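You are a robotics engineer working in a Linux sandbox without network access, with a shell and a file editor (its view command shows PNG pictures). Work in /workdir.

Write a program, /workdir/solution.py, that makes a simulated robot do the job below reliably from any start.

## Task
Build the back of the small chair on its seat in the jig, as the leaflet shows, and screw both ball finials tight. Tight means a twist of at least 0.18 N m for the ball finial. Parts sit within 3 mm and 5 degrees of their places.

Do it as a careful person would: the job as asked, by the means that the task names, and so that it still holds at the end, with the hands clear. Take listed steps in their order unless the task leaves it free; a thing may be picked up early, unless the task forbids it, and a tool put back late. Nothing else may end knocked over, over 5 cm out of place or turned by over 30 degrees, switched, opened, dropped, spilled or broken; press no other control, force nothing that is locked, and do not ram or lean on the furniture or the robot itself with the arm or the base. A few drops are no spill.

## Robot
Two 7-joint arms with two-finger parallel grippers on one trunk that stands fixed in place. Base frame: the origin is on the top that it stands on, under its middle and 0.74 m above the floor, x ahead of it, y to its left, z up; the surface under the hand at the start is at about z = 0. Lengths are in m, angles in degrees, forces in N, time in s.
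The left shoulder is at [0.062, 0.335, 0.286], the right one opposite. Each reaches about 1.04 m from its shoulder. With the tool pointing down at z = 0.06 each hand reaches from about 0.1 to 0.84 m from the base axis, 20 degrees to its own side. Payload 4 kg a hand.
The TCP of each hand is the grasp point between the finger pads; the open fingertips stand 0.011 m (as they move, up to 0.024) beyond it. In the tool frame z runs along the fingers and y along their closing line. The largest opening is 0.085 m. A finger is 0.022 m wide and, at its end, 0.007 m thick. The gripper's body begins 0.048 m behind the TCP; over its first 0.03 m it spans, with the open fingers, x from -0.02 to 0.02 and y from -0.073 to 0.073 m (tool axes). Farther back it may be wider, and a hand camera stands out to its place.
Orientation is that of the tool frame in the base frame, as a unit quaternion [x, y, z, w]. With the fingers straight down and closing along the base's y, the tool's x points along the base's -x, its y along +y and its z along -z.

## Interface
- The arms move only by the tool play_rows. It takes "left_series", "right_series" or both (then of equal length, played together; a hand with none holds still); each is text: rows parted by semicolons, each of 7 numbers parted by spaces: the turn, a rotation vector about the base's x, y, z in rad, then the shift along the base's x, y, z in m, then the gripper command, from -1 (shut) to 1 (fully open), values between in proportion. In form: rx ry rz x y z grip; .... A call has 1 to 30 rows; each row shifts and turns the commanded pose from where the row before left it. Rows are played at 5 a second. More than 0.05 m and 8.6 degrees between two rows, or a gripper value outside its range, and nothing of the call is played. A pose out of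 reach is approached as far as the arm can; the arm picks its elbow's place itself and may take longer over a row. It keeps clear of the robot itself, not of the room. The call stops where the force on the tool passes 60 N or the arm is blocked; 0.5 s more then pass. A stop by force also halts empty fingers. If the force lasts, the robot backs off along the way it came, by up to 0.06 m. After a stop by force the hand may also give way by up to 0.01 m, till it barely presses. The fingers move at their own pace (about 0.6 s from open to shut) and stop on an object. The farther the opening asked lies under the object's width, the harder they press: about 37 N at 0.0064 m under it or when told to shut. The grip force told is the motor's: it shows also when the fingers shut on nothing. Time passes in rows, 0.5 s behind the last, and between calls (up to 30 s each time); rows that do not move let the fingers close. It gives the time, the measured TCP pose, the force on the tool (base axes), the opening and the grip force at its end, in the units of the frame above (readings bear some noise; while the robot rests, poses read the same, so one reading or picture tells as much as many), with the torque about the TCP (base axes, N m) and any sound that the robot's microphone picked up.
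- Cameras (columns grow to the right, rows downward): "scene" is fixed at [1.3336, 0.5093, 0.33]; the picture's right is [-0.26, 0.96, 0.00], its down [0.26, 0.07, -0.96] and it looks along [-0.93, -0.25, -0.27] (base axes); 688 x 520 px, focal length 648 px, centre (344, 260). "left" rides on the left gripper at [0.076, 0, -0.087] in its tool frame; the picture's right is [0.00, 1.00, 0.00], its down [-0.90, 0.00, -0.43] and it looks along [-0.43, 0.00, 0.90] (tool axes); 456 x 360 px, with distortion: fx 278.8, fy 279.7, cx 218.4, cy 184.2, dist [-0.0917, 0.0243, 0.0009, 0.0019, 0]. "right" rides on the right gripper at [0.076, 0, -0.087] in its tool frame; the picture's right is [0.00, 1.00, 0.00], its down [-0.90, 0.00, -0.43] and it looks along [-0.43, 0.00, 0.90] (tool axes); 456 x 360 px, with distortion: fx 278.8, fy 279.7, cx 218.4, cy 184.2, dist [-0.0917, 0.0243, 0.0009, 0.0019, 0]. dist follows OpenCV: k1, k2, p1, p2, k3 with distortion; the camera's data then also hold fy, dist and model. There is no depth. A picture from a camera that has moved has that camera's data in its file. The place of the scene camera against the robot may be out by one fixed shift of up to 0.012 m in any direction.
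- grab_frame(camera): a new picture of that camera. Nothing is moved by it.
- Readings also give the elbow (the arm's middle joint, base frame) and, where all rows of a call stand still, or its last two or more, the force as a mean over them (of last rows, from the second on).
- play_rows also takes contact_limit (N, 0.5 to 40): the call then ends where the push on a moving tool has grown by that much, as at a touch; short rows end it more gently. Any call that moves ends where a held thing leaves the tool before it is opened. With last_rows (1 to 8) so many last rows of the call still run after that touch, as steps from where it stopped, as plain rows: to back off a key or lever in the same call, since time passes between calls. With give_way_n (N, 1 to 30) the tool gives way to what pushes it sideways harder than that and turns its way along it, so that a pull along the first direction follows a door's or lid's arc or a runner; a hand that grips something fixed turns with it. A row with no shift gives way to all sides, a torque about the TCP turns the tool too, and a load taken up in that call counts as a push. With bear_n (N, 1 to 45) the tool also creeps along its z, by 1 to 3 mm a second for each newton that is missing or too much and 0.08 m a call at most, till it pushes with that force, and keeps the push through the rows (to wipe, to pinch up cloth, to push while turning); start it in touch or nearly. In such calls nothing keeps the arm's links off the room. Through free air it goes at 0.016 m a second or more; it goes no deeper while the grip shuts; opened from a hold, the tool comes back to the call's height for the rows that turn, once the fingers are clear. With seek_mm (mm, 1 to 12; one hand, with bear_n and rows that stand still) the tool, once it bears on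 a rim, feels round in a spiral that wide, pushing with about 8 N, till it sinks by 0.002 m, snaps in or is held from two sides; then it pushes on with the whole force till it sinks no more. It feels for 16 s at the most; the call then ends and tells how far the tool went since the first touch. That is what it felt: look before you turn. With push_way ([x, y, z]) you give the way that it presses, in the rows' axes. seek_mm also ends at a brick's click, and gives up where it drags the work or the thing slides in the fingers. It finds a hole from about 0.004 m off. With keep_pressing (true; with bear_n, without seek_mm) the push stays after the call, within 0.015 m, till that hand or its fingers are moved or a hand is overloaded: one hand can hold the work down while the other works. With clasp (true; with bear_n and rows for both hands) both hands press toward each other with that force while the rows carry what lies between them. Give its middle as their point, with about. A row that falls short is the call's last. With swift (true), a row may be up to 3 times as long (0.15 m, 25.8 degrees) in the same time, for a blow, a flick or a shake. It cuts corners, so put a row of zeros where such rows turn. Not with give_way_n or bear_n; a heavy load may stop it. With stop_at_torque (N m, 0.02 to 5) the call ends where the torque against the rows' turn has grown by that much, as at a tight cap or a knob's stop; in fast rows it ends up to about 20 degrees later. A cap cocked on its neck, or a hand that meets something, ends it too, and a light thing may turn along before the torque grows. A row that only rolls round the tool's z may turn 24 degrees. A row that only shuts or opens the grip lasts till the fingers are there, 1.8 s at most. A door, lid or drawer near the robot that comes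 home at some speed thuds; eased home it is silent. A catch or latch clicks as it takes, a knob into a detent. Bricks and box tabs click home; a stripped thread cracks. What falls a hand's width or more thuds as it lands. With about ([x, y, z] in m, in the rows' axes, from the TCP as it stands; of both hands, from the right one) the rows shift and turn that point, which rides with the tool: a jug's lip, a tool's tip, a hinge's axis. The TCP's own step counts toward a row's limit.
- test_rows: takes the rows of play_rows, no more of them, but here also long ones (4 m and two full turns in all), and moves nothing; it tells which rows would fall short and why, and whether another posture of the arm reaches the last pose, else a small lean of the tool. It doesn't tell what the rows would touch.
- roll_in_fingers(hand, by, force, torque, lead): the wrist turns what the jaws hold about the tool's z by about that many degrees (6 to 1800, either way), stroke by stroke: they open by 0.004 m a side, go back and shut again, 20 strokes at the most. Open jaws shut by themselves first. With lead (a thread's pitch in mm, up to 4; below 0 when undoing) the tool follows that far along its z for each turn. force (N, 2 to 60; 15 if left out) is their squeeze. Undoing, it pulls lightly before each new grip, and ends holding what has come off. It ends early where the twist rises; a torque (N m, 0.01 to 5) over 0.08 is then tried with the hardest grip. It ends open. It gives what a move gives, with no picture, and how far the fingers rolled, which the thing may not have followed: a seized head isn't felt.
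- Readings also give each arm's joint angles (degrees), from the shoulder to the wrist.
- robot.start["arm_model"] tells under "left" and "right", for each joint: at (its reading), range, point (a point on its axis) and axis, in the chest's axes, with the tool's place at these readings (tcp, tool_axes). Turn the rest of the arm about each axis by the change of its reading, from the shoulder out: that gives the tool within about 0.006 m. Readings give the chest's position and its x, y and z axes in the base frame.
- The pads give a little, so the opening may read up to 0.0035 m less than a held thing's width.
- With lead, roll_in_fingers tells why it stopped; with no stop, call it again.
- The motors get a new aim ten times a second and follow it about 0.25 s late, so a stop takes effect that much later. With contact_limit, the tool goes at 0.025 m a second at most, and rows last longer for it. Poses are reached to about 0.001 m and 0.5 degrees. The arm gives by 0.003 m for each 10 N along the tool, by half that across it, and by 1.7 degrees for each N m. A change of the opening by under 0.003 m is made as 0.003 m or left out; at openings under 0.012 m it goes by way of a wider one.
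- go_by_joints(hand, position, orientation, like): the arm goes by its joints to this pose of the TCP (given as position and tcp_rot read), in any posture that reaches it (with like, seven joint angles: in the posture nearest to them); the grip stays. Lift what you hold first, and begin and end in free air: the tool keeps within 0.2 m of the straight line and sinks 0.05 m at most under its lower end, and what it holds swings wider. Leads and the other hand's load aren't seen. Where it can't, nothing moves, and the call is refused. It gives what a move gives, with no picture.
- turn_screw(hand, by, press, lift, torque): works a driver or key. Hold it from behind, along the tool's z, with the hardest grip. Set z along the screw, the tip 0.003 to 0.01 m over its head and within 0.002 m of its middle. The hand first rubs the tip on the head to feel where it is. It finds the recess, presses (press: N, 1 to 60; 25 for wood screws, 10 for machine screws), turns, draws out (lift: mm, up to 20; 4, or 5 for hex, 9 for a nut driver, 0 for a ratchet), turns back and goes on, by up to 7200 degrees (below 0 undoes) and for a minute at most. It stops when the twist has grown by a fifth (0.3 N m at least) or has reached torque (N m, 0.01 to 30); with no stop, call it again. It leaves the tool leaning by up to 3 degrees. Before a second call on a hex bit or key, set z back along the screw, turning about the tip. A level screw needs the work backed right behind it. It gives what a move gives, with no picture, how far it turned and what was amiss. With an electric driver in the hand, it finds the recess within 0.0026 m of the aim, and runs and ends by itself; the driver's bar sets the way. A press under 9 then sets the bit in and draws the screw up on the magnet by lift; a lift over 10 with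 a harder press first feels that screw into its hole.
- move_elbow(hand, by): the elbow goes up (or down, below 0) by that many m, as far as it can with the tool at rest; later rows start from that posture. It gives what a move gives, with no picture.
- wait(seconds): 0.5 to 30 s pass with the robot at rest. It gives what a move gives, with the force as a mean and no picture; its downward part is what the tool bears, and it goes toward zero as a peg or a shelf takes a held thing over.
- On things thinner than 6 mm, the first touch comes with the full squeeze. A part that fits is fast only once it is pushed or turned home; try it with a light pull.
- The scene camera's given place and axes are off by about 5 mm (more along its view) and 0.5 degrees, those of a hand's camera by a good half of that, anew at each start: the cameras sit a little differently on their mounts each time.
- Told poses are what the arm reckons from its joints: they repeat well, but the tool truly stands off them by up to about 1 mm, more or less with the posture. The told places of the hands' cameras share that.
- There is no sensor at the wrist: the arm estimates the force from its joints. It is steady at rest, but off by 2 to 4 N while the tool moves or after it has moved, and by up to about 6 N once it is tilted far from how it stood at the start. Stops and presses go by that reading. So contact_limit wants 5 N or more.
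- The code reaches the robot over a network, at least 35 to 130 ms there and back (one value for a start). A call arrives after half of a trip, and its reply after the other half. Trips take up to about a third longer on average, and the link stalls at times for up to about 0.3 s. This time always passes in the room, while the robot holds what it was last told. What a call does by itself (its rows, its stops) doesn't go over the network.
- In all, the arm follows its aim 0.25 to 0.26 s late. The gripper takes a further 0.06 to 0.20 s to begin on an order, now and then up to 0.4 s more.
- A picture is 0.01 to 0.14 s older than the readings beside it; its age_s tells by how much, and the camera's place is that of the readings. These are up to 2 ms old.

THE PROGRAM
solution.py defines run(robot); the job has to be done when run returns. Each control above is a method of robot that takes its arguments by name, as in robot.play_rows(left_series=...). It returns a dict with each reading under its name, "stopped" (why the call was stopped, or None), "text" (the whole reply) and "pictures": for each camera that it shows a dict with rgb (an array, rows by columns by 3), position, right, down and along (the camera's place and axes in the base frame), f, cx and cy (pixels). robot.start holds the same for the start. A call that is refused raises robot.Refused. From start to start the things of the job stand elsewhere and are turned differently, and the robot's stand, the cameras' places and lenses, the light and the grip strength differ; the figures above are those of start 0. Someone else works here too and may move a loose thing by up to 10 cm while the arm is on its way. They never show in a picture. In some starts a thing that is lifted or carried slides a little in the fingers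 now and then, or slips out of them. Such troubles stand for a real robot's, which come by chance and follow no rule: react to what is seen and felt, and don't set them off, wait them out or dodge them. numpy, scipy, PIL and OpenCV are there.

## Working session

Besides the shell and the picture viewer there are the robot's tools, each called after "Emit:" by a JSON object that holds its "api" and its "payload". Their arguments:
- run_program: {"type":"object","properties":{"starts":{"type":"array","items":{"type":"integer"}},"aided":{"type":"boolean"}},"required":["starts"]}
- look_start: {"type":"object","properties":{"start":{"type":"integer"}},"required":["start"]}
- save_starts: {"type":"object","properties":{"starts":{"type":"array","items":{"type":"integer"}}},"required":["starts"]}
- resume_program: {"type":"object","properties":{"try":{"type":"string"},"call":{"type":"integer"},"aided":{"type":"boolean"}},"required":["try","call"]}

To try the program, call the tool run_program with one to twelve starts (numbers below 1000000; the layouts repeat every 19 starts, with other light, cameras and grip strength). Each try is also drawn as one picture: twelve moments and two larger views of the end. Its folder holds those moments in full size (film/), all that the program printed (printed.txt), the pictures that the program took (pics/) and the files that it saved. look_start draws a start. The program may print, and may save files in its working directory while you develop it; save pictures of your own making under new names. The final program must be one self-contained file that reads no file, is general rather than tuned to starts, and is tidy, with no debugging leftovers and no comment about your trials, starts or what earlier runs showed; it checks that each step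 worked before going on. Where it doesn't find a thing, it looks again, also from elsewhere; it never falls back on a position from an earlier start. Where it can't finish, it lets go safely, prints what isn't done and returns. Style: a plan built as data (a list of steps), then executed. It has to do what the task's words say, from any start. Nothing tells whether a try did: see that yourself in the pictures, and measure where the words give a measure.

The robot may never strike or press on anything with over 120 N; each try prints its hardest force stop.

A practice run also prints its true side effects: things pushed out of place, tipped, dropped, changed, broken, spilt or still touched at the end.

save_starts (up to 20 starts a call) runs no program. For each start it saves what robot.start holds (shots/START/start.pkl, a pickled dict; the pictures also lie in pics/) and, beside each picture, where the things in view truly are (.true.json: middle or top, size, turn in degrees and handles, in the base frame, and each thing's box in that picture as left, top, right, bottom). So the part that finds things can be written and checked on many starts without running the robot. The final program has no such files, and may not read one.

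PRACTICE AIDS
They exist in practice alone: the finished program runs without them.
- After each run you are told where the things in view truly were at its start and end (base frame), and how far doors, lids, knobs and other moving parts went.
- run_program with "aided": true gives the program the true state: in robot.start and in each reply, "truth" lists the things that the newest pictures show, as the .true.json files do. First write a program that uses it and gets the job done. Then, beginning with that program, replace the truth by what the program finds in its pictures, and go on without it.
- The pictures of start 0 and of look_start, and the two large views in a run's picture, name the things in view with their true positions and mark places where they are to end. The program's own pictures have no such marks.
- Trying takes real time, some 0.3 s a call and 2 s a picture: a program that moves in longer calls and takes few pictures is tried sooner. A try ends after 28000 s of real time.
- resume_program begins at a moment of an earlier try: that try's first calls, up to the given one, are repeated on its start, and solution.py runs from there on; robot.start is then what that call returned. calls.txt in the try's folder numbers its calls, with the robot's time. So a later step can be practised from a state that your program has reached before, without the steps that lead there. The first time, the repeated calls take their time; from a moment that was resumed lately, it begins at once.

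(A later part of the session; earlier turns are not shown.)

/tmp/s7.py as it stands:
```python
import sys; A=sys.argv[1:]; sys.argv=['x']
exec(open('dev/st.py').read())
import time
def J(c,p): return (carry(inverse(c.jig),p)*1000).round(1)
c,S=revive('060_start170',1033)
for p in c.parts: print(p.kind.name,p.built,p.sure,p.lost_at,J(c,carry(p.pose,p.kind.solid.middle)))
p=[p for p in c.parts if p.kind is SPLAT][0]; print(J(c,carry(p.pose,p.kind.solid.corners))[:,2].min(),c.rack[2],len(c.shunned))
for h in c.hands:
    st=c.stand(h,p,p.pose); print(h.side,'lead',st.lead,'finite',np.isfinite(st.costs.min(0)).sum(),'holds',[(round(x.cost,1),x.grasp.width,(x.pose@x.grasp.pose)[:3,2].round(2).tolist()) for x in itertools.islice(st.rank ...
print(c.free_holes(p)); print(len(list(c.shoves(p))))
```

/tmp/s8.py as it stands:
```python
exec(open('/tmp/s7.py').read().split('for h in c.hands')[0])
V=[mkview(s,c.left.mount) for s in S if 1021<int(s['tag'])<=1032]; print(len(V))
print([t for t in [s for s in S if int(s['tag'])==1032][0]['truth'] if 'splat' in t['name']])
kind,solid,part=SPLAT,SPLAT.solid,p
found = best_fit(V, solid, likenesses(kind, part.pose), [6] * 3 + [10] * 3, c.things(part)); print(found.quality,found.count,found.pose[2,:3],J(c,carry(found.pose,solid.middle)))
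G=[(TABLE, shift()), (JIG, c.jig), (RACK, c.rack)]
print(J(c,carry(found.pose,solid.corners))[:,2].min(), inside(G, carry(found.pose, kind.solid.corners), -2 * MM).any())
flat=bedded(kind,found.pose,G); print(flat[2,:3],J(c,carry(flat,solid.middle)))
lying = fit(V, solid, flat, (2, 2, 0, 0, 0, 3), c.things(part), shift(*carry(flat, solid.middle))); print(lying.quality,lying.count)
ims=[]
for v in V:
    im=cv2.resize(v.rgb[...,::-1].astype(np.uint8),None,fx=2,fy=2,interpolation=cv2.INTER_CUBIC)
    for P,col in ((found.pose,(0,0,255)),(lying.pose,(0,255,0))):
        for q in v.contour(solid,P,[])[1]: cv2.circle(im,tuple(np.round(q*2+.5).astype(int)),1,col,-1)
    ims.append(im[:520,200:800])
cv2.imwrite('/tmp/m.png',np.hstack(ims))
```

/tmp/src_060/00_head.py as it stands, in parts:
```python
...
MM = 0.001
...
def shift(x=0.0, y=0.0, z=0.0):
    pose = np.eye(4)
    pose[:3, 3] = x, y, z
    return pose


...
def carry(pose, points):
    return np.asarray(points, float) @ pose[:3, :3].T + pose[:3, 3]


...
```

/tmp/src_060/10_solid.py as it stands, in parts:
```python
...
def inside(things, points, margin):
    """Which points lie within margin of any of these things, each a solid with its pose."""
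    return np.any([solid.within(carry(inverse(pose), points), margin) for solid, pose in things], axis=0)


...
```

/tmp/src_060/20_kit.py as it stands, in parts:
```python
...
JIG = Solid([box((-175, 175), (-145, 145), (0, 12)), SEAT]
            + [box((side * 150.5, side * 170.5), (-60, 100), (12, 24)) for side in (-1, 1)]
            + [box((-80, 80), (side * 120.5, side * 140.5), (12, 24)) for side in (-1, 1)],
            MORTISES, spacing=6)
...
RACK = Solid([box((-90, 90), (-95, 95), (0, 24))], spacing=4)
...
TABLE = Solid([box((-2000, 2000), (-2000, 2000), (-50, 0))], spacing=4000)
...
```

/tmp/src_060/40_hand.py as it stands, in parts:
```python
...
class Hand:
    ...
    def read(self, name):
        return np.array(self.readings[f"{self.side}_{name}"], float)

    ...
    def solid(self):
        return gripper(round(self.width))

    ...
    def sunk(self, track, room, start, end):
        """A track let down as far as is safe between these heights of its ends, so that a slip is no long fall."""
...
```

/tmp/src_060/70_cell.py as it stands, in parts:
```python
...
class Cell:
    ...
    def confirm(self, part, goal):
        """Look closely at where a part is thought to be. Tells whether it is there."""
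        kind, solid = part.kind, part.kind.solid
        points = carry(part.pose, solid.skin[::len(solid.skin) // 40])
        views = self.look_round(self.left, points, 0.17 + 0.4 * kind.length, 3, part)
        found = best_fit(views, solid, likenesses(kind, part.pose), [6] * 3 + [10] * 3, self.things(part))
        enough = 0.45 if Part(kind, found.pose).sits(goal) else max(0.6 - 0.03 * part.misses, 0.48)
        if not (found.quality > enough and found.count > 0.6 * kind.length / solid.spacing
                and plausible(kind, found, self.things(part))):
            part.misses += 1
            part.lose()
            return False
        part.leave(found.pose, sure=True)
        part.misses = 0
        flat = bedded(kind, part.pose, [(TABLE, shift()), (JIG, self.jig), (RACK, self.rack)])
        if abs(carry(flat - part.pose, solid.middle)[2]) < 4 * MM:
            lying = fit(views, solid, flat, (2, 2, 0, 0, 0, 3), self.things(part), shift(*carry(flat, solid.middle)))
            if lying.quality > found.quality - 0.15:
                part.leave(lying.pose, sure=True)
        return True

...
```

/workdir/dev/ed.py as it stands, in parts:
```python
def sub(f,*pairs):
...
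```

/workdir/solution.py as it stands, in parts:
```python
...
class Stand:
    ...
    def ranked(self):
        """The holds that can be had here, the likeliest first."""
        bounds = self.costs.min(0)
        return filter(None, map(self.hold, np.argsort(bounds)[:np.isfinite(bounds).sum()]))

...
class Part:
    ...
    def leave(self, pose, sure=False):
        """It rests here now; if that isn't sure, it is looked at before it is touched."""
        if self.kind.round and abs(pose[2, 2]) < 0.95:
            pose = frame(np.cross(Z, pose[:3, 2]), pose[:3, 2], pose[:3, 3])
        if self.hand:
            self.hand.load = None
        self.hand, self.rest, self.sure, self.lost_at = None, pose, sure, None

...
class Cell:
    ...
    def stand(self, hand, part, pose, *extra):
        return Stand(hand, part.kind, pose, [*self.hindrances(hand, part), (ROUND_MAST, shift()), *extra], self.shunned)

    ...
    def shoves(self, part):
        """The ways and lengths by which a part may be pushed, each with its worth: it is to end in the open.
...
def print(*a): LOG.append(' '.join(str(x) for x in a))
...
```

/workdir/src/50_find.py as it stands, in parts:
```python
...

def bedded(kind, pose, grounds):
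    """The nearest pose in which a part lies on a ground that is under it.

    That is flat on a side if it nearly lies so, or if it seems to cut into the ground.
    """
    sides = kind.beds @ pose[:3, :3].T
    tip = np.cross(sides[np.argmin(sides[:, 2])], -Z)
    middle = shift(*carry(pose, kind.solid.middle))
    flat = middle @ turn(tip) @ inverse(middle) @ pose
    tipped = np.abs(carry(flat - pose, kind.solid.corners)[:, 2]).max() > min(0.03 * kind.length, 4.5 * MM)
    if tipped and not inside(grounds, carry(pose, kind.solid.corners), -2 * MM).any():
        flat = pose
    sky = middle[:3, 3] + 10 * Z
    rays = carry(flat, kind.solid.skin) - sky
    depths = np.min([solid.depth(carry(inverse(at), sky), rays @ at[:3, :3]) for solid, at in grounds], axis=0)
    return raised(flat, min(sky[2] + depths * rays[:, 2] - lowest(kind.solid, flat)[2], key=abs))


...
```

```bash
cd /workdir; cat > /tmp/e.py <<'EOF'
exec(open('dev/ed.py').read())
sub('src/50_find.py',
('''def bedded(kind, pose, grounds):
    """The nearest pose in which a part lies on a ground that is under it.

    That is flat on a side if it nearly lies so, or if it seems to cut into the ground.
    """
''','''def sunk(kind, pose, grounds):
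    """Whether a part seems to cut into a ground."""
    return inside(grounds, carry(pose, kind.solid.corners), -2 * MM).any()


def bedded(kind, pose, grounds):
    """The nearest pose in which a part lies on a ground under it; flat on a side if it nearly lies so, or is sunk."""
'''),
('if tipped and not inside(grounds, carry(pose, kind.solid.corners), -2 * MM).any():','if tipped and not sunk(kind, pose, grounds):'))
sub('src/70_cell.py',
('''        flat = bedded(kind, part.pose, [(TABLE, shift()), (JIG, self.jig), (RACK, self.rack)])
''','''        grounds = [(TABLE, shift()), (JIG, self.jig), (RACK, self.rack)]
        flat = bedded(kind, part.pose, grounds)
'''),
('            if lying.quality > found.quality - 0.15:\n','            if lying.quality > found.quality - (0.28 if sunk(kind, part.pose, grounds) else 0.15):\n'))
EOF
python3 /tmp/e.py; cat src/40_hand.py src/60_grasp.py
```

```text
# ---------------------------------------------------------------------------------- hands

OPEN = 85
SAG = 0.03  # how far a part may slide down in the fingers without touching anything on its way
PITCH = 1.0  # of the studs' thread, in mm
FIRM, PROOF = 0.3, 0.2  # the twist that a finial is given, and the one that it is then tried with, in N m


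class Hand:
    """An arm with its gripper and its camera. Openings are in mm."""

    def __init__(self, robot, readings, side):
        self.robot, self.readings, self.side = robot, readings, side
        model = robot.start["arm_model"][side]
        _, shoulder, _, elbow, _, wrist, _ = np.array(model["point"])
        self.shoulder = shoulder + robot.start["chest position"]
        self.upper, self.fore, self.length = np.linalg.norm(
            np.diff([shoulder, elbow, wrist, model["tcp"]], axis=0), axis=1)
        self.stretch = self.upper + self.fore - 0.008
        self.senses = np.sign([model["axis"][0][2], np.dot(model["axis"][6], model["tool_axes"][2])])
        self.aim, self.opening = self.pose, OPEN
        self.mount = Mount()
        self.load = None

    def read(self, name):
        return np.array(self.readings[f"{self.side}_{name}"], float)

    @property
    def pose(self):
        return shift(*self.read("position")) @ turn(Rotation.from_quat(self.read("tcp_rot")).as_rotvec())

    @property
    def width(self):
        return float(self.read("width")) / MM

    @property
    def solid(self):
        return gripper(round(self.width))

    def wrist(self, poses):
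        return poses[..., :3, 3] - self.length * poses[..., :3, 2] - self.shoulder

    def elbow(self, poses):
        """Where the elbow is when it is up, from the shoulder."""
        wrist = self.wrist(poses)
        span = np.linalg.norm(wrist, axis=-1, keepdims=True)
        ahead = np.minimum((self.upper ** 2 - self.fore ** 2 + span ** 2) / (2 * span), self.upper)
        upward = np.cross(unit(wrist), unit(np.cross(Z, wrist)))
        return ahead * unit(wrist) + np.sqrt(self.upper ** 2 - ahead ** 2) * upward

    @property
    def swivel(self):
        """How far the elbow has swung aside from being up."""
        elbows = self.elbow(self.pose), self.read("elbow") - self.shoulder
        up, now = unit(np.cross(self.wrist(self.pose), elbows))
        return math.degrees(math.acos(np.clip(up @ now, -1, 1)))

    def wrist_angles(self, poses):
        """With the elbow up: how far the forearm is rolled, the wrist bent and the tool twisted."""
        wrist = self.wrist(poses)
        side, elbow = unit(np.cross(Z, wrist)), self.elbow(poses)
        forearm = unit(wrist - elbow)
        hinge = unit(np.cross(forearm, poses[..., :3, 2]))
        return np.degrees([np.arccos(np.clip((hinge * side).sum(-1), -1, 1)),
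                           np.arccos(np.clip((forearm * poses[..., :3, 2]).sum(-1), -1, 1)),
                           np.arctan2(-(hinge * poses[..., :3, 0]).sum(-1), -(hinge * poses[..., :3, 1]).sum(-1))])

    def ease(self, poses, twist_limit=168):
        """How far inside its limits the arm is at these poses, in degrees or mm; below 0 out of reach."""
        wrist = self.wrist(poses)
        span, out = np.linalg.norm(wrist, axis=-1), np.linalg.norm(wrist[..., :2], axis=-1)
        roll, bend, twist = self.wrist_angles(poses)
        bearing = np.degrees(np.arctan2(wrist[..., 1], wrist[..., 0]))
        return np.min([(self.stretch - span) / MM, (span - 0.26) / MM, (out - 0.14) / MM, 132 - np.abs(bearing),
                       130 - roll, 110 - bend, bend - 12, twist_limit - np.abs(twist)], axis=0)

    def lifted(self, pose, level):
        """The pose raised toward this height, as far as the arm reaches."""
        heights = np.linspace(0, max(level - pose[2, 3], 0), 40)
        return raised(pose, heights[self.ease(raised([pose] * 40, heights), 180) >= 0].max(initial=0))

    def aloft(self, pose, level):
        """The pose raised to this height, with the tool more upright if the arm doesn't get there otherwise."""
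        for share in (0, 0.2, 0.4):
            righted = turn(np.cross(pose[:3, 2], -Z) * share) @ pose
            righted[:3, 3] = pose[:3, 3]
            righted = self.lifted(righted, level)
            if righted[2, 3] > level - 0.01:
                return righted
        return self.lifted(pose, level)

    def unwound(self, path):
        """Whether the last joint stays in its range on this way."""
        twists = np.degrees(np.unwrap(np.radians(self.wrist_angles(np.array([self.aim, *path]))[2])))
        twists += 360 * round((self.senses[1] * self.read("joint angles")[6] - twists[0]) / 360)
        return np.abs(twists).max() < max(174, abs(twists[0]) + 5) and abs(twists[-1]) < 180

    def series(self, poses):
        rows = [(*turn_between(start, end), *(end - start)[:3, 3], 2 * self.opening / OPEN - 1)
                for start, end in zip([self.aim, *poses], poses)]
        return {f"{self.side}_series": "; ".join(" ".join(f"{v:.6f}" for v in row) for row in rows)}

    def reaches(self, path):
        sparse = path[::-math.ceil(len(path) / 30)][::-1]
        return f"{self.side} hand would fall short" not in self.robot.test_rows(**self.series(sparse))

    def call(self, control, **arguments):
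        reply = getattr(self.robot, control)(**arguments)
        self.readings.update(reply)
        return reply

    def agree(self):
        """Bring the reckoned aim as near to the measured pose as the arm follows it."""
        pose = self.pose
        aim = turn(np.clip(turn_between(pose, self.aim), -0.007, 0.007)) @ pose
        aim[:3, 3] = np.clip(self.aim[:3, 3], pose[:3, 3] - 0.8 * MM, pose[:3, 3] + 0.8 * MM)
        self.aim = aim

    def play(self, poses, **options):
        """Go through these poses, one a row. Tells why the robot stopped, if it did."""
        stopped = None
        for first in range(0, len(poses), 30):
            stopped = self.call("play_rows", **self.series(poses[first:first + 30]), **options)["stopped"]
            self.aim = poses[first:first + 30][-1]
            if stopped:
                break
        self.agree()
        if self.load and self.width < 3:
            name = self.load.kind.name
            self.load.lose()
            self.jaws(12)
            raise Slip(f"the {name} slipped out of the fingers")
        return stopped

    def follow(self, path):
        """Go along a path. Long turns are made in stages, so that the elbow can't swing down far unnoticed."""
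        turning = sum(apart(*row)[1] for row in zip(path, path[1:]))
        for stage in np.array_split(path, 1 + int(turning / 50)):
            stopped = self.play(stage)
            if self.swivel > 28:
                self.call("move_elbow", hand=self.side, by=0.3)
            if stopped:
                break
        if not stopped and 2.5 * MM < apart(self.pose, path[-1])[0] < 15 * MM:
            stopped = self.play(between(self.aim, path[-1]))
        distance, angle = apart(self.pose, path[-1])
        if stopped or distance > 5 * MM or angle > 3:
            raise Setback(f"the {self.side} hand did not arrive: {stopped or 'out of reach'}")

    def move(self, goal, step=0.04):
        self.follow(between(self.aim, goal, step))

    def feel(self, goal, force, step=0.005):
        """Go gently toward the goal. Tells whether something was met on the way."""
        return bool(self.play(between(self.aim, goal, step), contact_limit=force))

    def seek(self):
        """Feel round on a rim till the load sinks into its hole, and push it home."""
        self.call("play_rows", **self.series([self.aim] * 2), bear_n=10, seek_mm=5, push_way=[0, 0, -1])
        self.aim = self.pose

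    def settle(self, goal, point):
        """Work off what is left of the miss at a point of the tool; the arm takes whole mm."""
        for attempt in range(4):
            spin = turn_between(self.pose, goal)
            spin *= (np.abs(spin) > 0.006) * (attempt == 0)
            miss = carry(goal, point) - carry(self.pose, point)
            step = np.round(miss / (1.15 * MM)) * MM * (not spin.any())
            if not (spin.any() or step.any()):
                break
            aim = turn(spin) @ self.aim
            aim[:3, 3] = self.aim[:3, 3] + step
            self.play(between(self.aim, aim))

    def jaws(self, opening):
        if opening != self.opening:
            self.opening = opening
            self.call("play_rows", **self.series([self.aim]))

    def screw(self):
        """Roll what stands between the fingers tight. Tells whether it then bears the proof twist."""
        for _ in range(5):
            reply = self.call("roll_in_fingers", hand=self.side, by=1800, force=15, lead=PITCH, torque=FIRM)
            self.aim = self.pose
            if reply["stopped"]:
                break
        self.jaws(0)
        return bool(self.play(between(self.aim, self.aim @ turn(Z, 24), angle=1.5), stop_at_torque=PROOF))

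    def passes(self, room, poses, margin, sag=0.0):
        """Whether the hand, and its load even if that has slid down by sag, stay clear of the room."""
        return all(room.clear(self.solid, pose, margin) and (not self.load or not sag or all(
            room.clear(self.load.kind.solid, raised(pose @ self.load.local, -drop), margin)
            for drop in (0, sag))) for pose in poses)

    def sweep(self, start, end, windings, curved):
        """Poses on the way from one to the other, straight or in an arc round the shoulder."""
        def swing(degrees):
            return shift(*self.shoulder) @ turn(Z, degrees) @ shift(*-self.shoulder)

        arc = curved * (azimuth(end[:3, 3] - self.shoulder) - azimuth(start[:3, 3] - self.shoulder))
        poses = between(start, swing(-arc) @ end, 0.02, 4.0, windings, 1 + int(abs(arc) / 2))
        return [swing(arc * (i + 1) / len(poses)) @ pose for i, pose in enumerate(poses)]

    def sunk(self, track, room, start, end):
        """A track let down as far as is safe between these heights of its ends, so that a slip is no long fall."""
        def low(pose):
            lower = (raised(pose, -drop) for drop in np.arange(0.015, pose[2, 3] - min(start, end), 0.015))
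            return [pose, *itertools.takewhile(lambda each: self.ease(each, 180) > 0
                                               and self.passes(room, [each], 12 * MM, SAG), lower)][-1][2, 3]

        needs = ndimage.maximum_filter1d([start, *map(low, track), end], 3)[1:-1]
        heights = np.minimum(np.maximum.accumulate(needs), np.maximum.accumulate(needs[::-1])[::-1])
        return [raised(pose, min(height - pose[2, 3], 0)) for pose, height in zip(track, heights)]

    def ways(self, goal, room, leave, come):
        """Free ways to the goal, the lowest first: up, across and down, with these shifts at the corners."""
        start, step = self.aim, 0.024 if self.load else 0.048
        for level in np.arange(min(start[2, 3], goal[2, 3]), 0.6, 0.03):
            up, down = self.lifted(start, level), self.lifted(goal, level)
            first = between(up, self.aloft(leave @ up, level), 0.02)
            last = between(down, self.aloft(come @ down, level), 0.02)[::-1]
            if not (self.passes(room, [last[0], first[-1]], 12 * MM, SAG)
                    and self.passes(room, [*last, *first], 5 * MM, SAG)):
                continue
            for curved, windings in itertools.product((not self.load, bool(self.load)), (0, 1, -1)):
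                across = self.sweep(first[-1], last[0], windings, curved)
                if not self.unwound(across) or not (curved or self.ease(np.array(across), 180).min() > 0):
                    continue
                across = [self.lifted(pose, level) for pose in across]
                if self.passes(room, across, 12 * MM, SAG):
                    track = [up, first[-1], *across[1:-1:2], last[0], down]
                    if self.load:
                        track = self.sunk([up, *first, *across, *last, down], room, start[2, 3], goal[2, 3])
                    stops = [start, *track, goal]
                    yield [pose for leg in zip(stops, stops[1:]) if max(apart(*leg)) > 1e-4
                           for pose in between(*leg, step, 8.4)]
                    break

    def go(self, goal, room, doglegs=False):
        """Take the first free way that the arm can follow. Tells whether there was one."""
        distance, angle = apart(self.pose, goal)
        if distance < 2 * MM and angle < 1:
            return True
        ways = itertools.islice(self.ways(goal, room, shift(), shift()), 3)
        if doglegs:
            legs = [shift(*0.12 * heading(bearing)) for bearing in range(0, 360, 30)]
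            ways = (way for ends in [(shift(), leg) for leg in legs] + [(leg, shift()) for leg in legs]
                    for way in itertools.islice(self.ways(goal, room, *ends), 1))
        way = next(filter(self.reaches, ways), None)
        if way:
            self.follow(way)
        return bool(way)

    def home(self, bearing):
        return shift(*self.shoulder[:2], 0.44) @ turn(Z, bearing) @ shift(0.38) @ turn(X, 180)

    def unwind(self, room):
        """Go up high, and there by the joints to the posture with the elbow up."""
        bearing = np.clip(azimuth(self.wrist(self.aim)), -55, 55)
        home = self.home(bearing)
        if not self.go(home, room):
            self.play(between(self.aim, self.lifted(self.aim, 0.44)))
        with suppress(self.robot.Refused):
            self.call("go_by_joints", hand=self.side, position=home[:3, 3].tolist(),
                      orientation=Rotation.from_matrix(home[:3, :3]).as_quat().tolist(),
                      like=[float(self.senses[0] * bearing), 10, 0, 70, 0, 100, 0])
            self.aim = home
            self.agree()

    def viewpoints(self, points, distance, room, things, earlier, whim):
        """Poses from which the camera sees these points, and not as the earlier views did; the best first.

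        whim lets chance have a say, so that a repeated look comes from elsewhere.
        """
        middle, options = points.mean(0), []
        sight = unit((-0.26, 0, 0.97))
        for bearing, tilt, farther in itertools.product(range(0, 360, 30), (35, 20, 0, -20, -45), (0, 0.07, 0.15)):
            pose = turn(Z, bearing) @ turn(Y, 180 - tilt)
            pose[:3, 3] = middle - pose[:3, :3] @ (CAMERA[:3, 3] + (distance + farther) * sight)
            if self.ease(pose) < 8 or abs(azimuth(self.wrist(pose))) > 82 or not self.passes(room, [pose], 25 * MM):
                continue
            eye = pose @ CAMERA
            seen = carry(inverse(eye), points)
            across, down = (seen[:, :2] / seen[:, 2:]).T
            shown = (abs(across) < 0.72) & (down > -0.6) & ((down < 0.14) | (abs(across) < 0.25))
            shown &= ~covered(eye[:3, 3], points, things)
            fresh = min([np.linalg.norm(unit(middle - eye[:3, 3]) - unit(middle - view.pose[:3, 3]))
                         for view in earlier] + [0.9])
            effort = apart(self.aim, pose)[1] / 900 + abs(tilt) / 400 + 4 * farther
            options.append((2 * shown.mean() + fresh - effort + whim * RANDOM.random(), pose))
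        return [pose for _, pose in sorted(options, key=lambda option: -option[0])]
# --------------------------------------------------------------------------------- grasps

HOVER = 0.045  # how far over its grasp a hand stops for a last look

# Where on the pads a part is taken (in mm aside of their middle and behind their tips), and the cost of that.
PAD_SPOTS = [(0, 12, 0), (0, 7, 0.4), (-4, 8, 0.5), (4, 8, 0.5), (0, 4, 1), (-7, 4, 1.5), (7, 4, 1.5),
             (0, 2.5, 1.5), (-9.3, 1.9, 2.5), (9.3, 1.9, 2.5)]

Grasp = namedtuple("Grasp", "pose width cost")  # the tool's pose in the part's frame


class Hold(namedtuple("Hold", "cost grasp pose opening lead")):
    """A grasp as it is used on a part at this pose."""

    @property
    def tool(self):
        return self.pose @ self.grasp.pose


@lru_cache(maxsize=None)
def grasps(kind):
    found = []
    for grip, side, tilt in itertools.product(kind.grips, (1, -1), range(0, 360, 15)):
        along = carry(turn(grip.across, tilt), X if grip.across[2] else Z)
        pose = frame(np.cross(side * grip.across, along), along, np.multiply(grip.point, MM))
        found += [Grasp(pose @ place(-x, 0, bite - fingertip(grip.width)), round(grip.width), grip.cost + cost)
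                  for x, bite, cost in PAD_SPOTS]
    return found


@lru_cache(maxsize=None)
def closes(kind, index):
    """Whether the pads alone touch the part in this grasp."""
    grasp = grasps(kind)[index]
    return Room([(kind.solid, shift())]).clear(gripper(grasp.width + 3), grasp.pose, 0)


def free_above(room, tool, width, opening):
    """Whether a hand with this opening stays clear on its way down to a grasp of this width."""
    shut = tool @ place(0, 0, fingertip(width) - fingertip(opening))
    return all(room.clear(gripper(opening), pose, 1.4 * MM) for pose in
               [shut] + [raised(tool, height) for height in (0.012, 0.025, 0.05, 0.08, 0.12, 0.16, 0.2)])


class Stand:
    """The ways in which a hand, coming straight down, can hold a part at this pose.

    lead tells how far the part has to be lifted from there to be out of its hole, or off its posts.
    Poses of the tool near the shunned ones cost more.
    """

    def __init__(self, hand, kind, pose, things, shunned):
        self.others, self.room = Room(things), Room([*things, (kind.solid, pose)])
        lead = next((mm for mm in range(250) if self.others.clear(kind.solid, raised(pose, mm * MM), -0.3 * MM)), 0)
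        self.kind, self.lead = kind, lead * MM * (lead > 2)
        self.poses = pose @ np.array(kind.alike)
        self.tools = self.poses[:, None] @ np.array([grasp.pose for grasp in grasps(kind)])
        tilt = np.degrees(np.arccos(np.clip(-self.tools[..., 2, 2], -1, 1)))
        lean = np.degrees(np.arcsin(np.clip(np.abs(self.tools[..., 2, 1]), 0, 1)))
        fair = (tilt < 62) & (lean < 25)
        ease = np.minimum(*(hand.ease(raised(self.tools[fair], height)) for height in (0, self.lead + HOVER)))
        self.costs = np.full(tilt.shape, np.inf)
        self.costs[fair] = np.where(ease > 0, np.clip(1 - ease / 25, 0, 1), np.inf)
        self.costs += (tilt / 30) ** 2 + (lean / 8) ** 2 + [grasp.cost / 2 for grasp in grasps(kind)]
        if kind is POST and self.lead:  # only its square block keeps it from rolling out of line with its hole
            self.costs[:, [grasp.width < 20 for grasp in grasps(kind)]] = np.inf
        for tool in shunned:
            self.costs += 5 * much_alike(self.tools, tool)
        self.holds = {}

    def use(self, which, index):
        """The hold that a grasp gives on the part in one of its like turns, or None."""
        if (which, index) not in self.holds:
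            grasp, tool, hold = grasps(self.kind)[index], self.tools[which, index], None
            wide, narrow = min(grasp.width + 22, OPEN), grasp.width + 9
            if (closes(self.kind, index) and free_above(self.room, tool, grasp.width, narrow)
                    and free_above(self.others, tool, grasp.width, max(grasp.width - 8, 0))):
                roomy = free_above(self.room, tool, grasp.width, wide)
                ample = roomy and self.room.clear(gripper(wide), raised(tool, 6 * MM), 6 * MM)
                hold = Hold(self.costs[which, index] + 2 - roomy - ample, grasp, self.poses[which],
                            wide if roomy else narrow, self.lead)
            self.holds[which, index] = hold
        return self.holds[which, index]

    def hold(self, index, before=None):
        """The best use of a grasp here, or None. Turning the part from its pose before costs a little."""
        turning = np.zeros(len(self.poses))
        if before is not None:
            turning = (3 - (self.poses[:, :3, :3] * before[:3, :3]).sum((1, 2))) / 3
        bounds, best = self.costs[:, index] + turning, None
        for which in np.argsort(bounds):
            if bounds[which] >= (best.cost if best else np.inf):
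                break
            hold = self.use(which, index)
            if hold and (not best or hold.cost + turning[which] < best.cost):
                best = hold._replace(cost=hold.cost + turning[which])
        return best

    def ranked(self):
        """The holds that can be had here, the likeliest first."""
        bounds = self.costs.min(0)
        return filter(None, map(self.hold, np.argsort(bounds)[:np.isfinite(bounds).sum()]))

    def varied(self):
        """The likeliest hold for each place along a rail and each turn of the tool."""
        holds = {}
        for hold in itertools.islice(self.ranked(), 250):
            holds.setdefault((round(hold.grasp.pose[0, 3] / 0.035), *hold.grasp.pose[:3, 1:3].round().flat), hold)
        return [*holds.values()]


Route = namedtuple("Route", "cost take give")
NO_ROUTE = Route(np.inf, None, None)


def route(start, goal, limit=np.inf):
    """The best grasp that serves at both stands, if it costs less than limit."""
    bounds, best = start.costs.min(0) + goal.costs.min(0), NO_ROUTE
    for index in np.argsort(bounds):
        if bounds[index] >= min(best.cost, limit):
            break
        take = start.hold(index)
        give = take and goal.hold(index, take.pose)
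        if give and take.cost + give.cost < min(best.cost, limit):
            best = Route(take.cost + give.cost, take, give)
    return best


def lowest(solid, pose):
    """The middle of the lowest face, edge or corner of a solid."""
    corners = carry(pose, solid.corners)
    return corners[corners[:, 2] < corners[:, 2].min() + 0.5 * MM].mean(0)


def openness(kind, pose, skins):
    """The room round a part's freest grip: to these points where they stand high over it, and where they are low."""
    ways = skins - carry(pose, [grip.point for grip in kind.grips] * np.array(MM))[:, None]
    gaps = np.linalg.norm(ways[..., :2], axis=-1)
    return sum(gaps.min(1, where=ways[..., 2] > height, initial=enough)
               for height, enough in ((0.03, 0.09), (-3 * MM, 0.035))).max()


def laid_flat(kind, pose):
    """The turn in which a part lies on the long side that is lowest now."""
    sides = [sign * axis for axis in np.eye(3) for sign in (1, -1) if not axis @ kind.axis]
    up = max(sides, key=lambda side: pose[2, :3] @ side)
    return inverse(frame(kind.axis, up, (0, 0, 0)))


def meetings(giver, taker, first, second, spots):
    """Poses of a part at which both hands hold it in these grasps from above, the easiest first."""
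    slant = inverse(frame(X + Y, -(first.pose[:3, 2] + second.pose[:3, 2]), (0, 0, 0)))
    poses = np.array([shift(*spot) @ yaw @ slant for spot in spots for yaw in half_turns(24)])
    ease = np.min([hand.ease(poses @ grasp.pose @ shift(z=-back)) for back in (0, 0.07)
                   for hand, grasp in ((giver, first), (taker, second))], axis=0)
    return poses[np.argsort(-ease)[:np.count_nonzero(ease > 5)]]
```

```bash
cd /workdir; cat > /tmp/s9.py <<'EOF'
exec(open('/tmp/s8.py').read().split('ims=[]')[0])
print('accept', lying.quality > found.quality - (0.28 if sunk(kind, found.pose, G) else 0.15))
p.leave(lying.pose, sure=True)
for h in c.hands:
    st=c.stand(h,p,p.pose); print(h.side,'lead',st.lead,'holds',[(round(x.cost,1),x.grasp.width) for x in itertools.islice(st.ranked(),3)])
print(len(list(c.shoves(p))))
EOF
OMP_NUM_THREADS=1 timeout 500 python3 /tmp/s9.py 2>&1 | tail -20
cat src/*.py > solution.py; python3 -m py_compile solution.py; awk 'length>120{print FILENAME": "FNR}' solution.py; python3 -m pyflakes solution.py 2>&1 | head; cp -r src /tmp/src_062; cp solution.py /tmp/solution_062.py
python3 - <<'EOF'
import ast,re,collections
s=open('/workdir/solution.py').read(); t=ast.parse(s)
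names=[]
for n in ast.walk(t):
    if isinstance(n,(ast.FunctionDef,ast.ClassDef)): names.append(n.name)
for n in t.body:
    if isinstance(n,ast.Assign):
        for x in ast.walk(n.targets[0]):
            if isinstance(x,ast.Name): names.append(x.id)
print([n for n in set(names) if len(re.findall(r'\b'+n+r'\b',s))<2])
print(re.findall(r'truth|open\(|imwrite|pickle',s))
EOF
```

```text
spindle True True None [-88.   95.  150.5]
spindle True True None [-52.   95.  150.5]
spindle True True None [ 52.   95.  150.5]
spindle True True None [ 88.   95.  150.5]
splat True False [ 0.23 -0.11  0.03] [-313.3  -33.5   27.8]
lower rail True True None [ 0. 95. 81.]
crest rail False False None [322.3  32.6  22.3]
finial False False None [ 440.5 -138.5   13.6]
finial False False None [460.2 -26.   11.3]
19.6 [ 0. -0.  1.  0.] 2
3
[{'name': 'vase splat', 'centre': [0.235, -0.112, 0.028], 'size': [0.056, 0.008, 0.143], 'yaw': 117.0, 'tilt': 90, 'foot_top_z': [0.024, 0.032]}]
0.6932580634096186 405 [-0.13 -0.99 -0.01] [-313.3  -33.5   27.7]
20.0 True
[-0. -1. -0.] [-313.3  -33.5   28. ]
0.46965024170480935 423
accept True
left lead 0.0 holds [(np.float64(1.3), 56), (np.float64(1.3), 56), (np.float64(1.3), 56)]
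right lead 0.0 holds [(np.float64(2.0), 56), (np.float64(2.0), 56), (np.float64(2.1), 56)]
125
python3.13: No module named pyflakes
[]
[]
```

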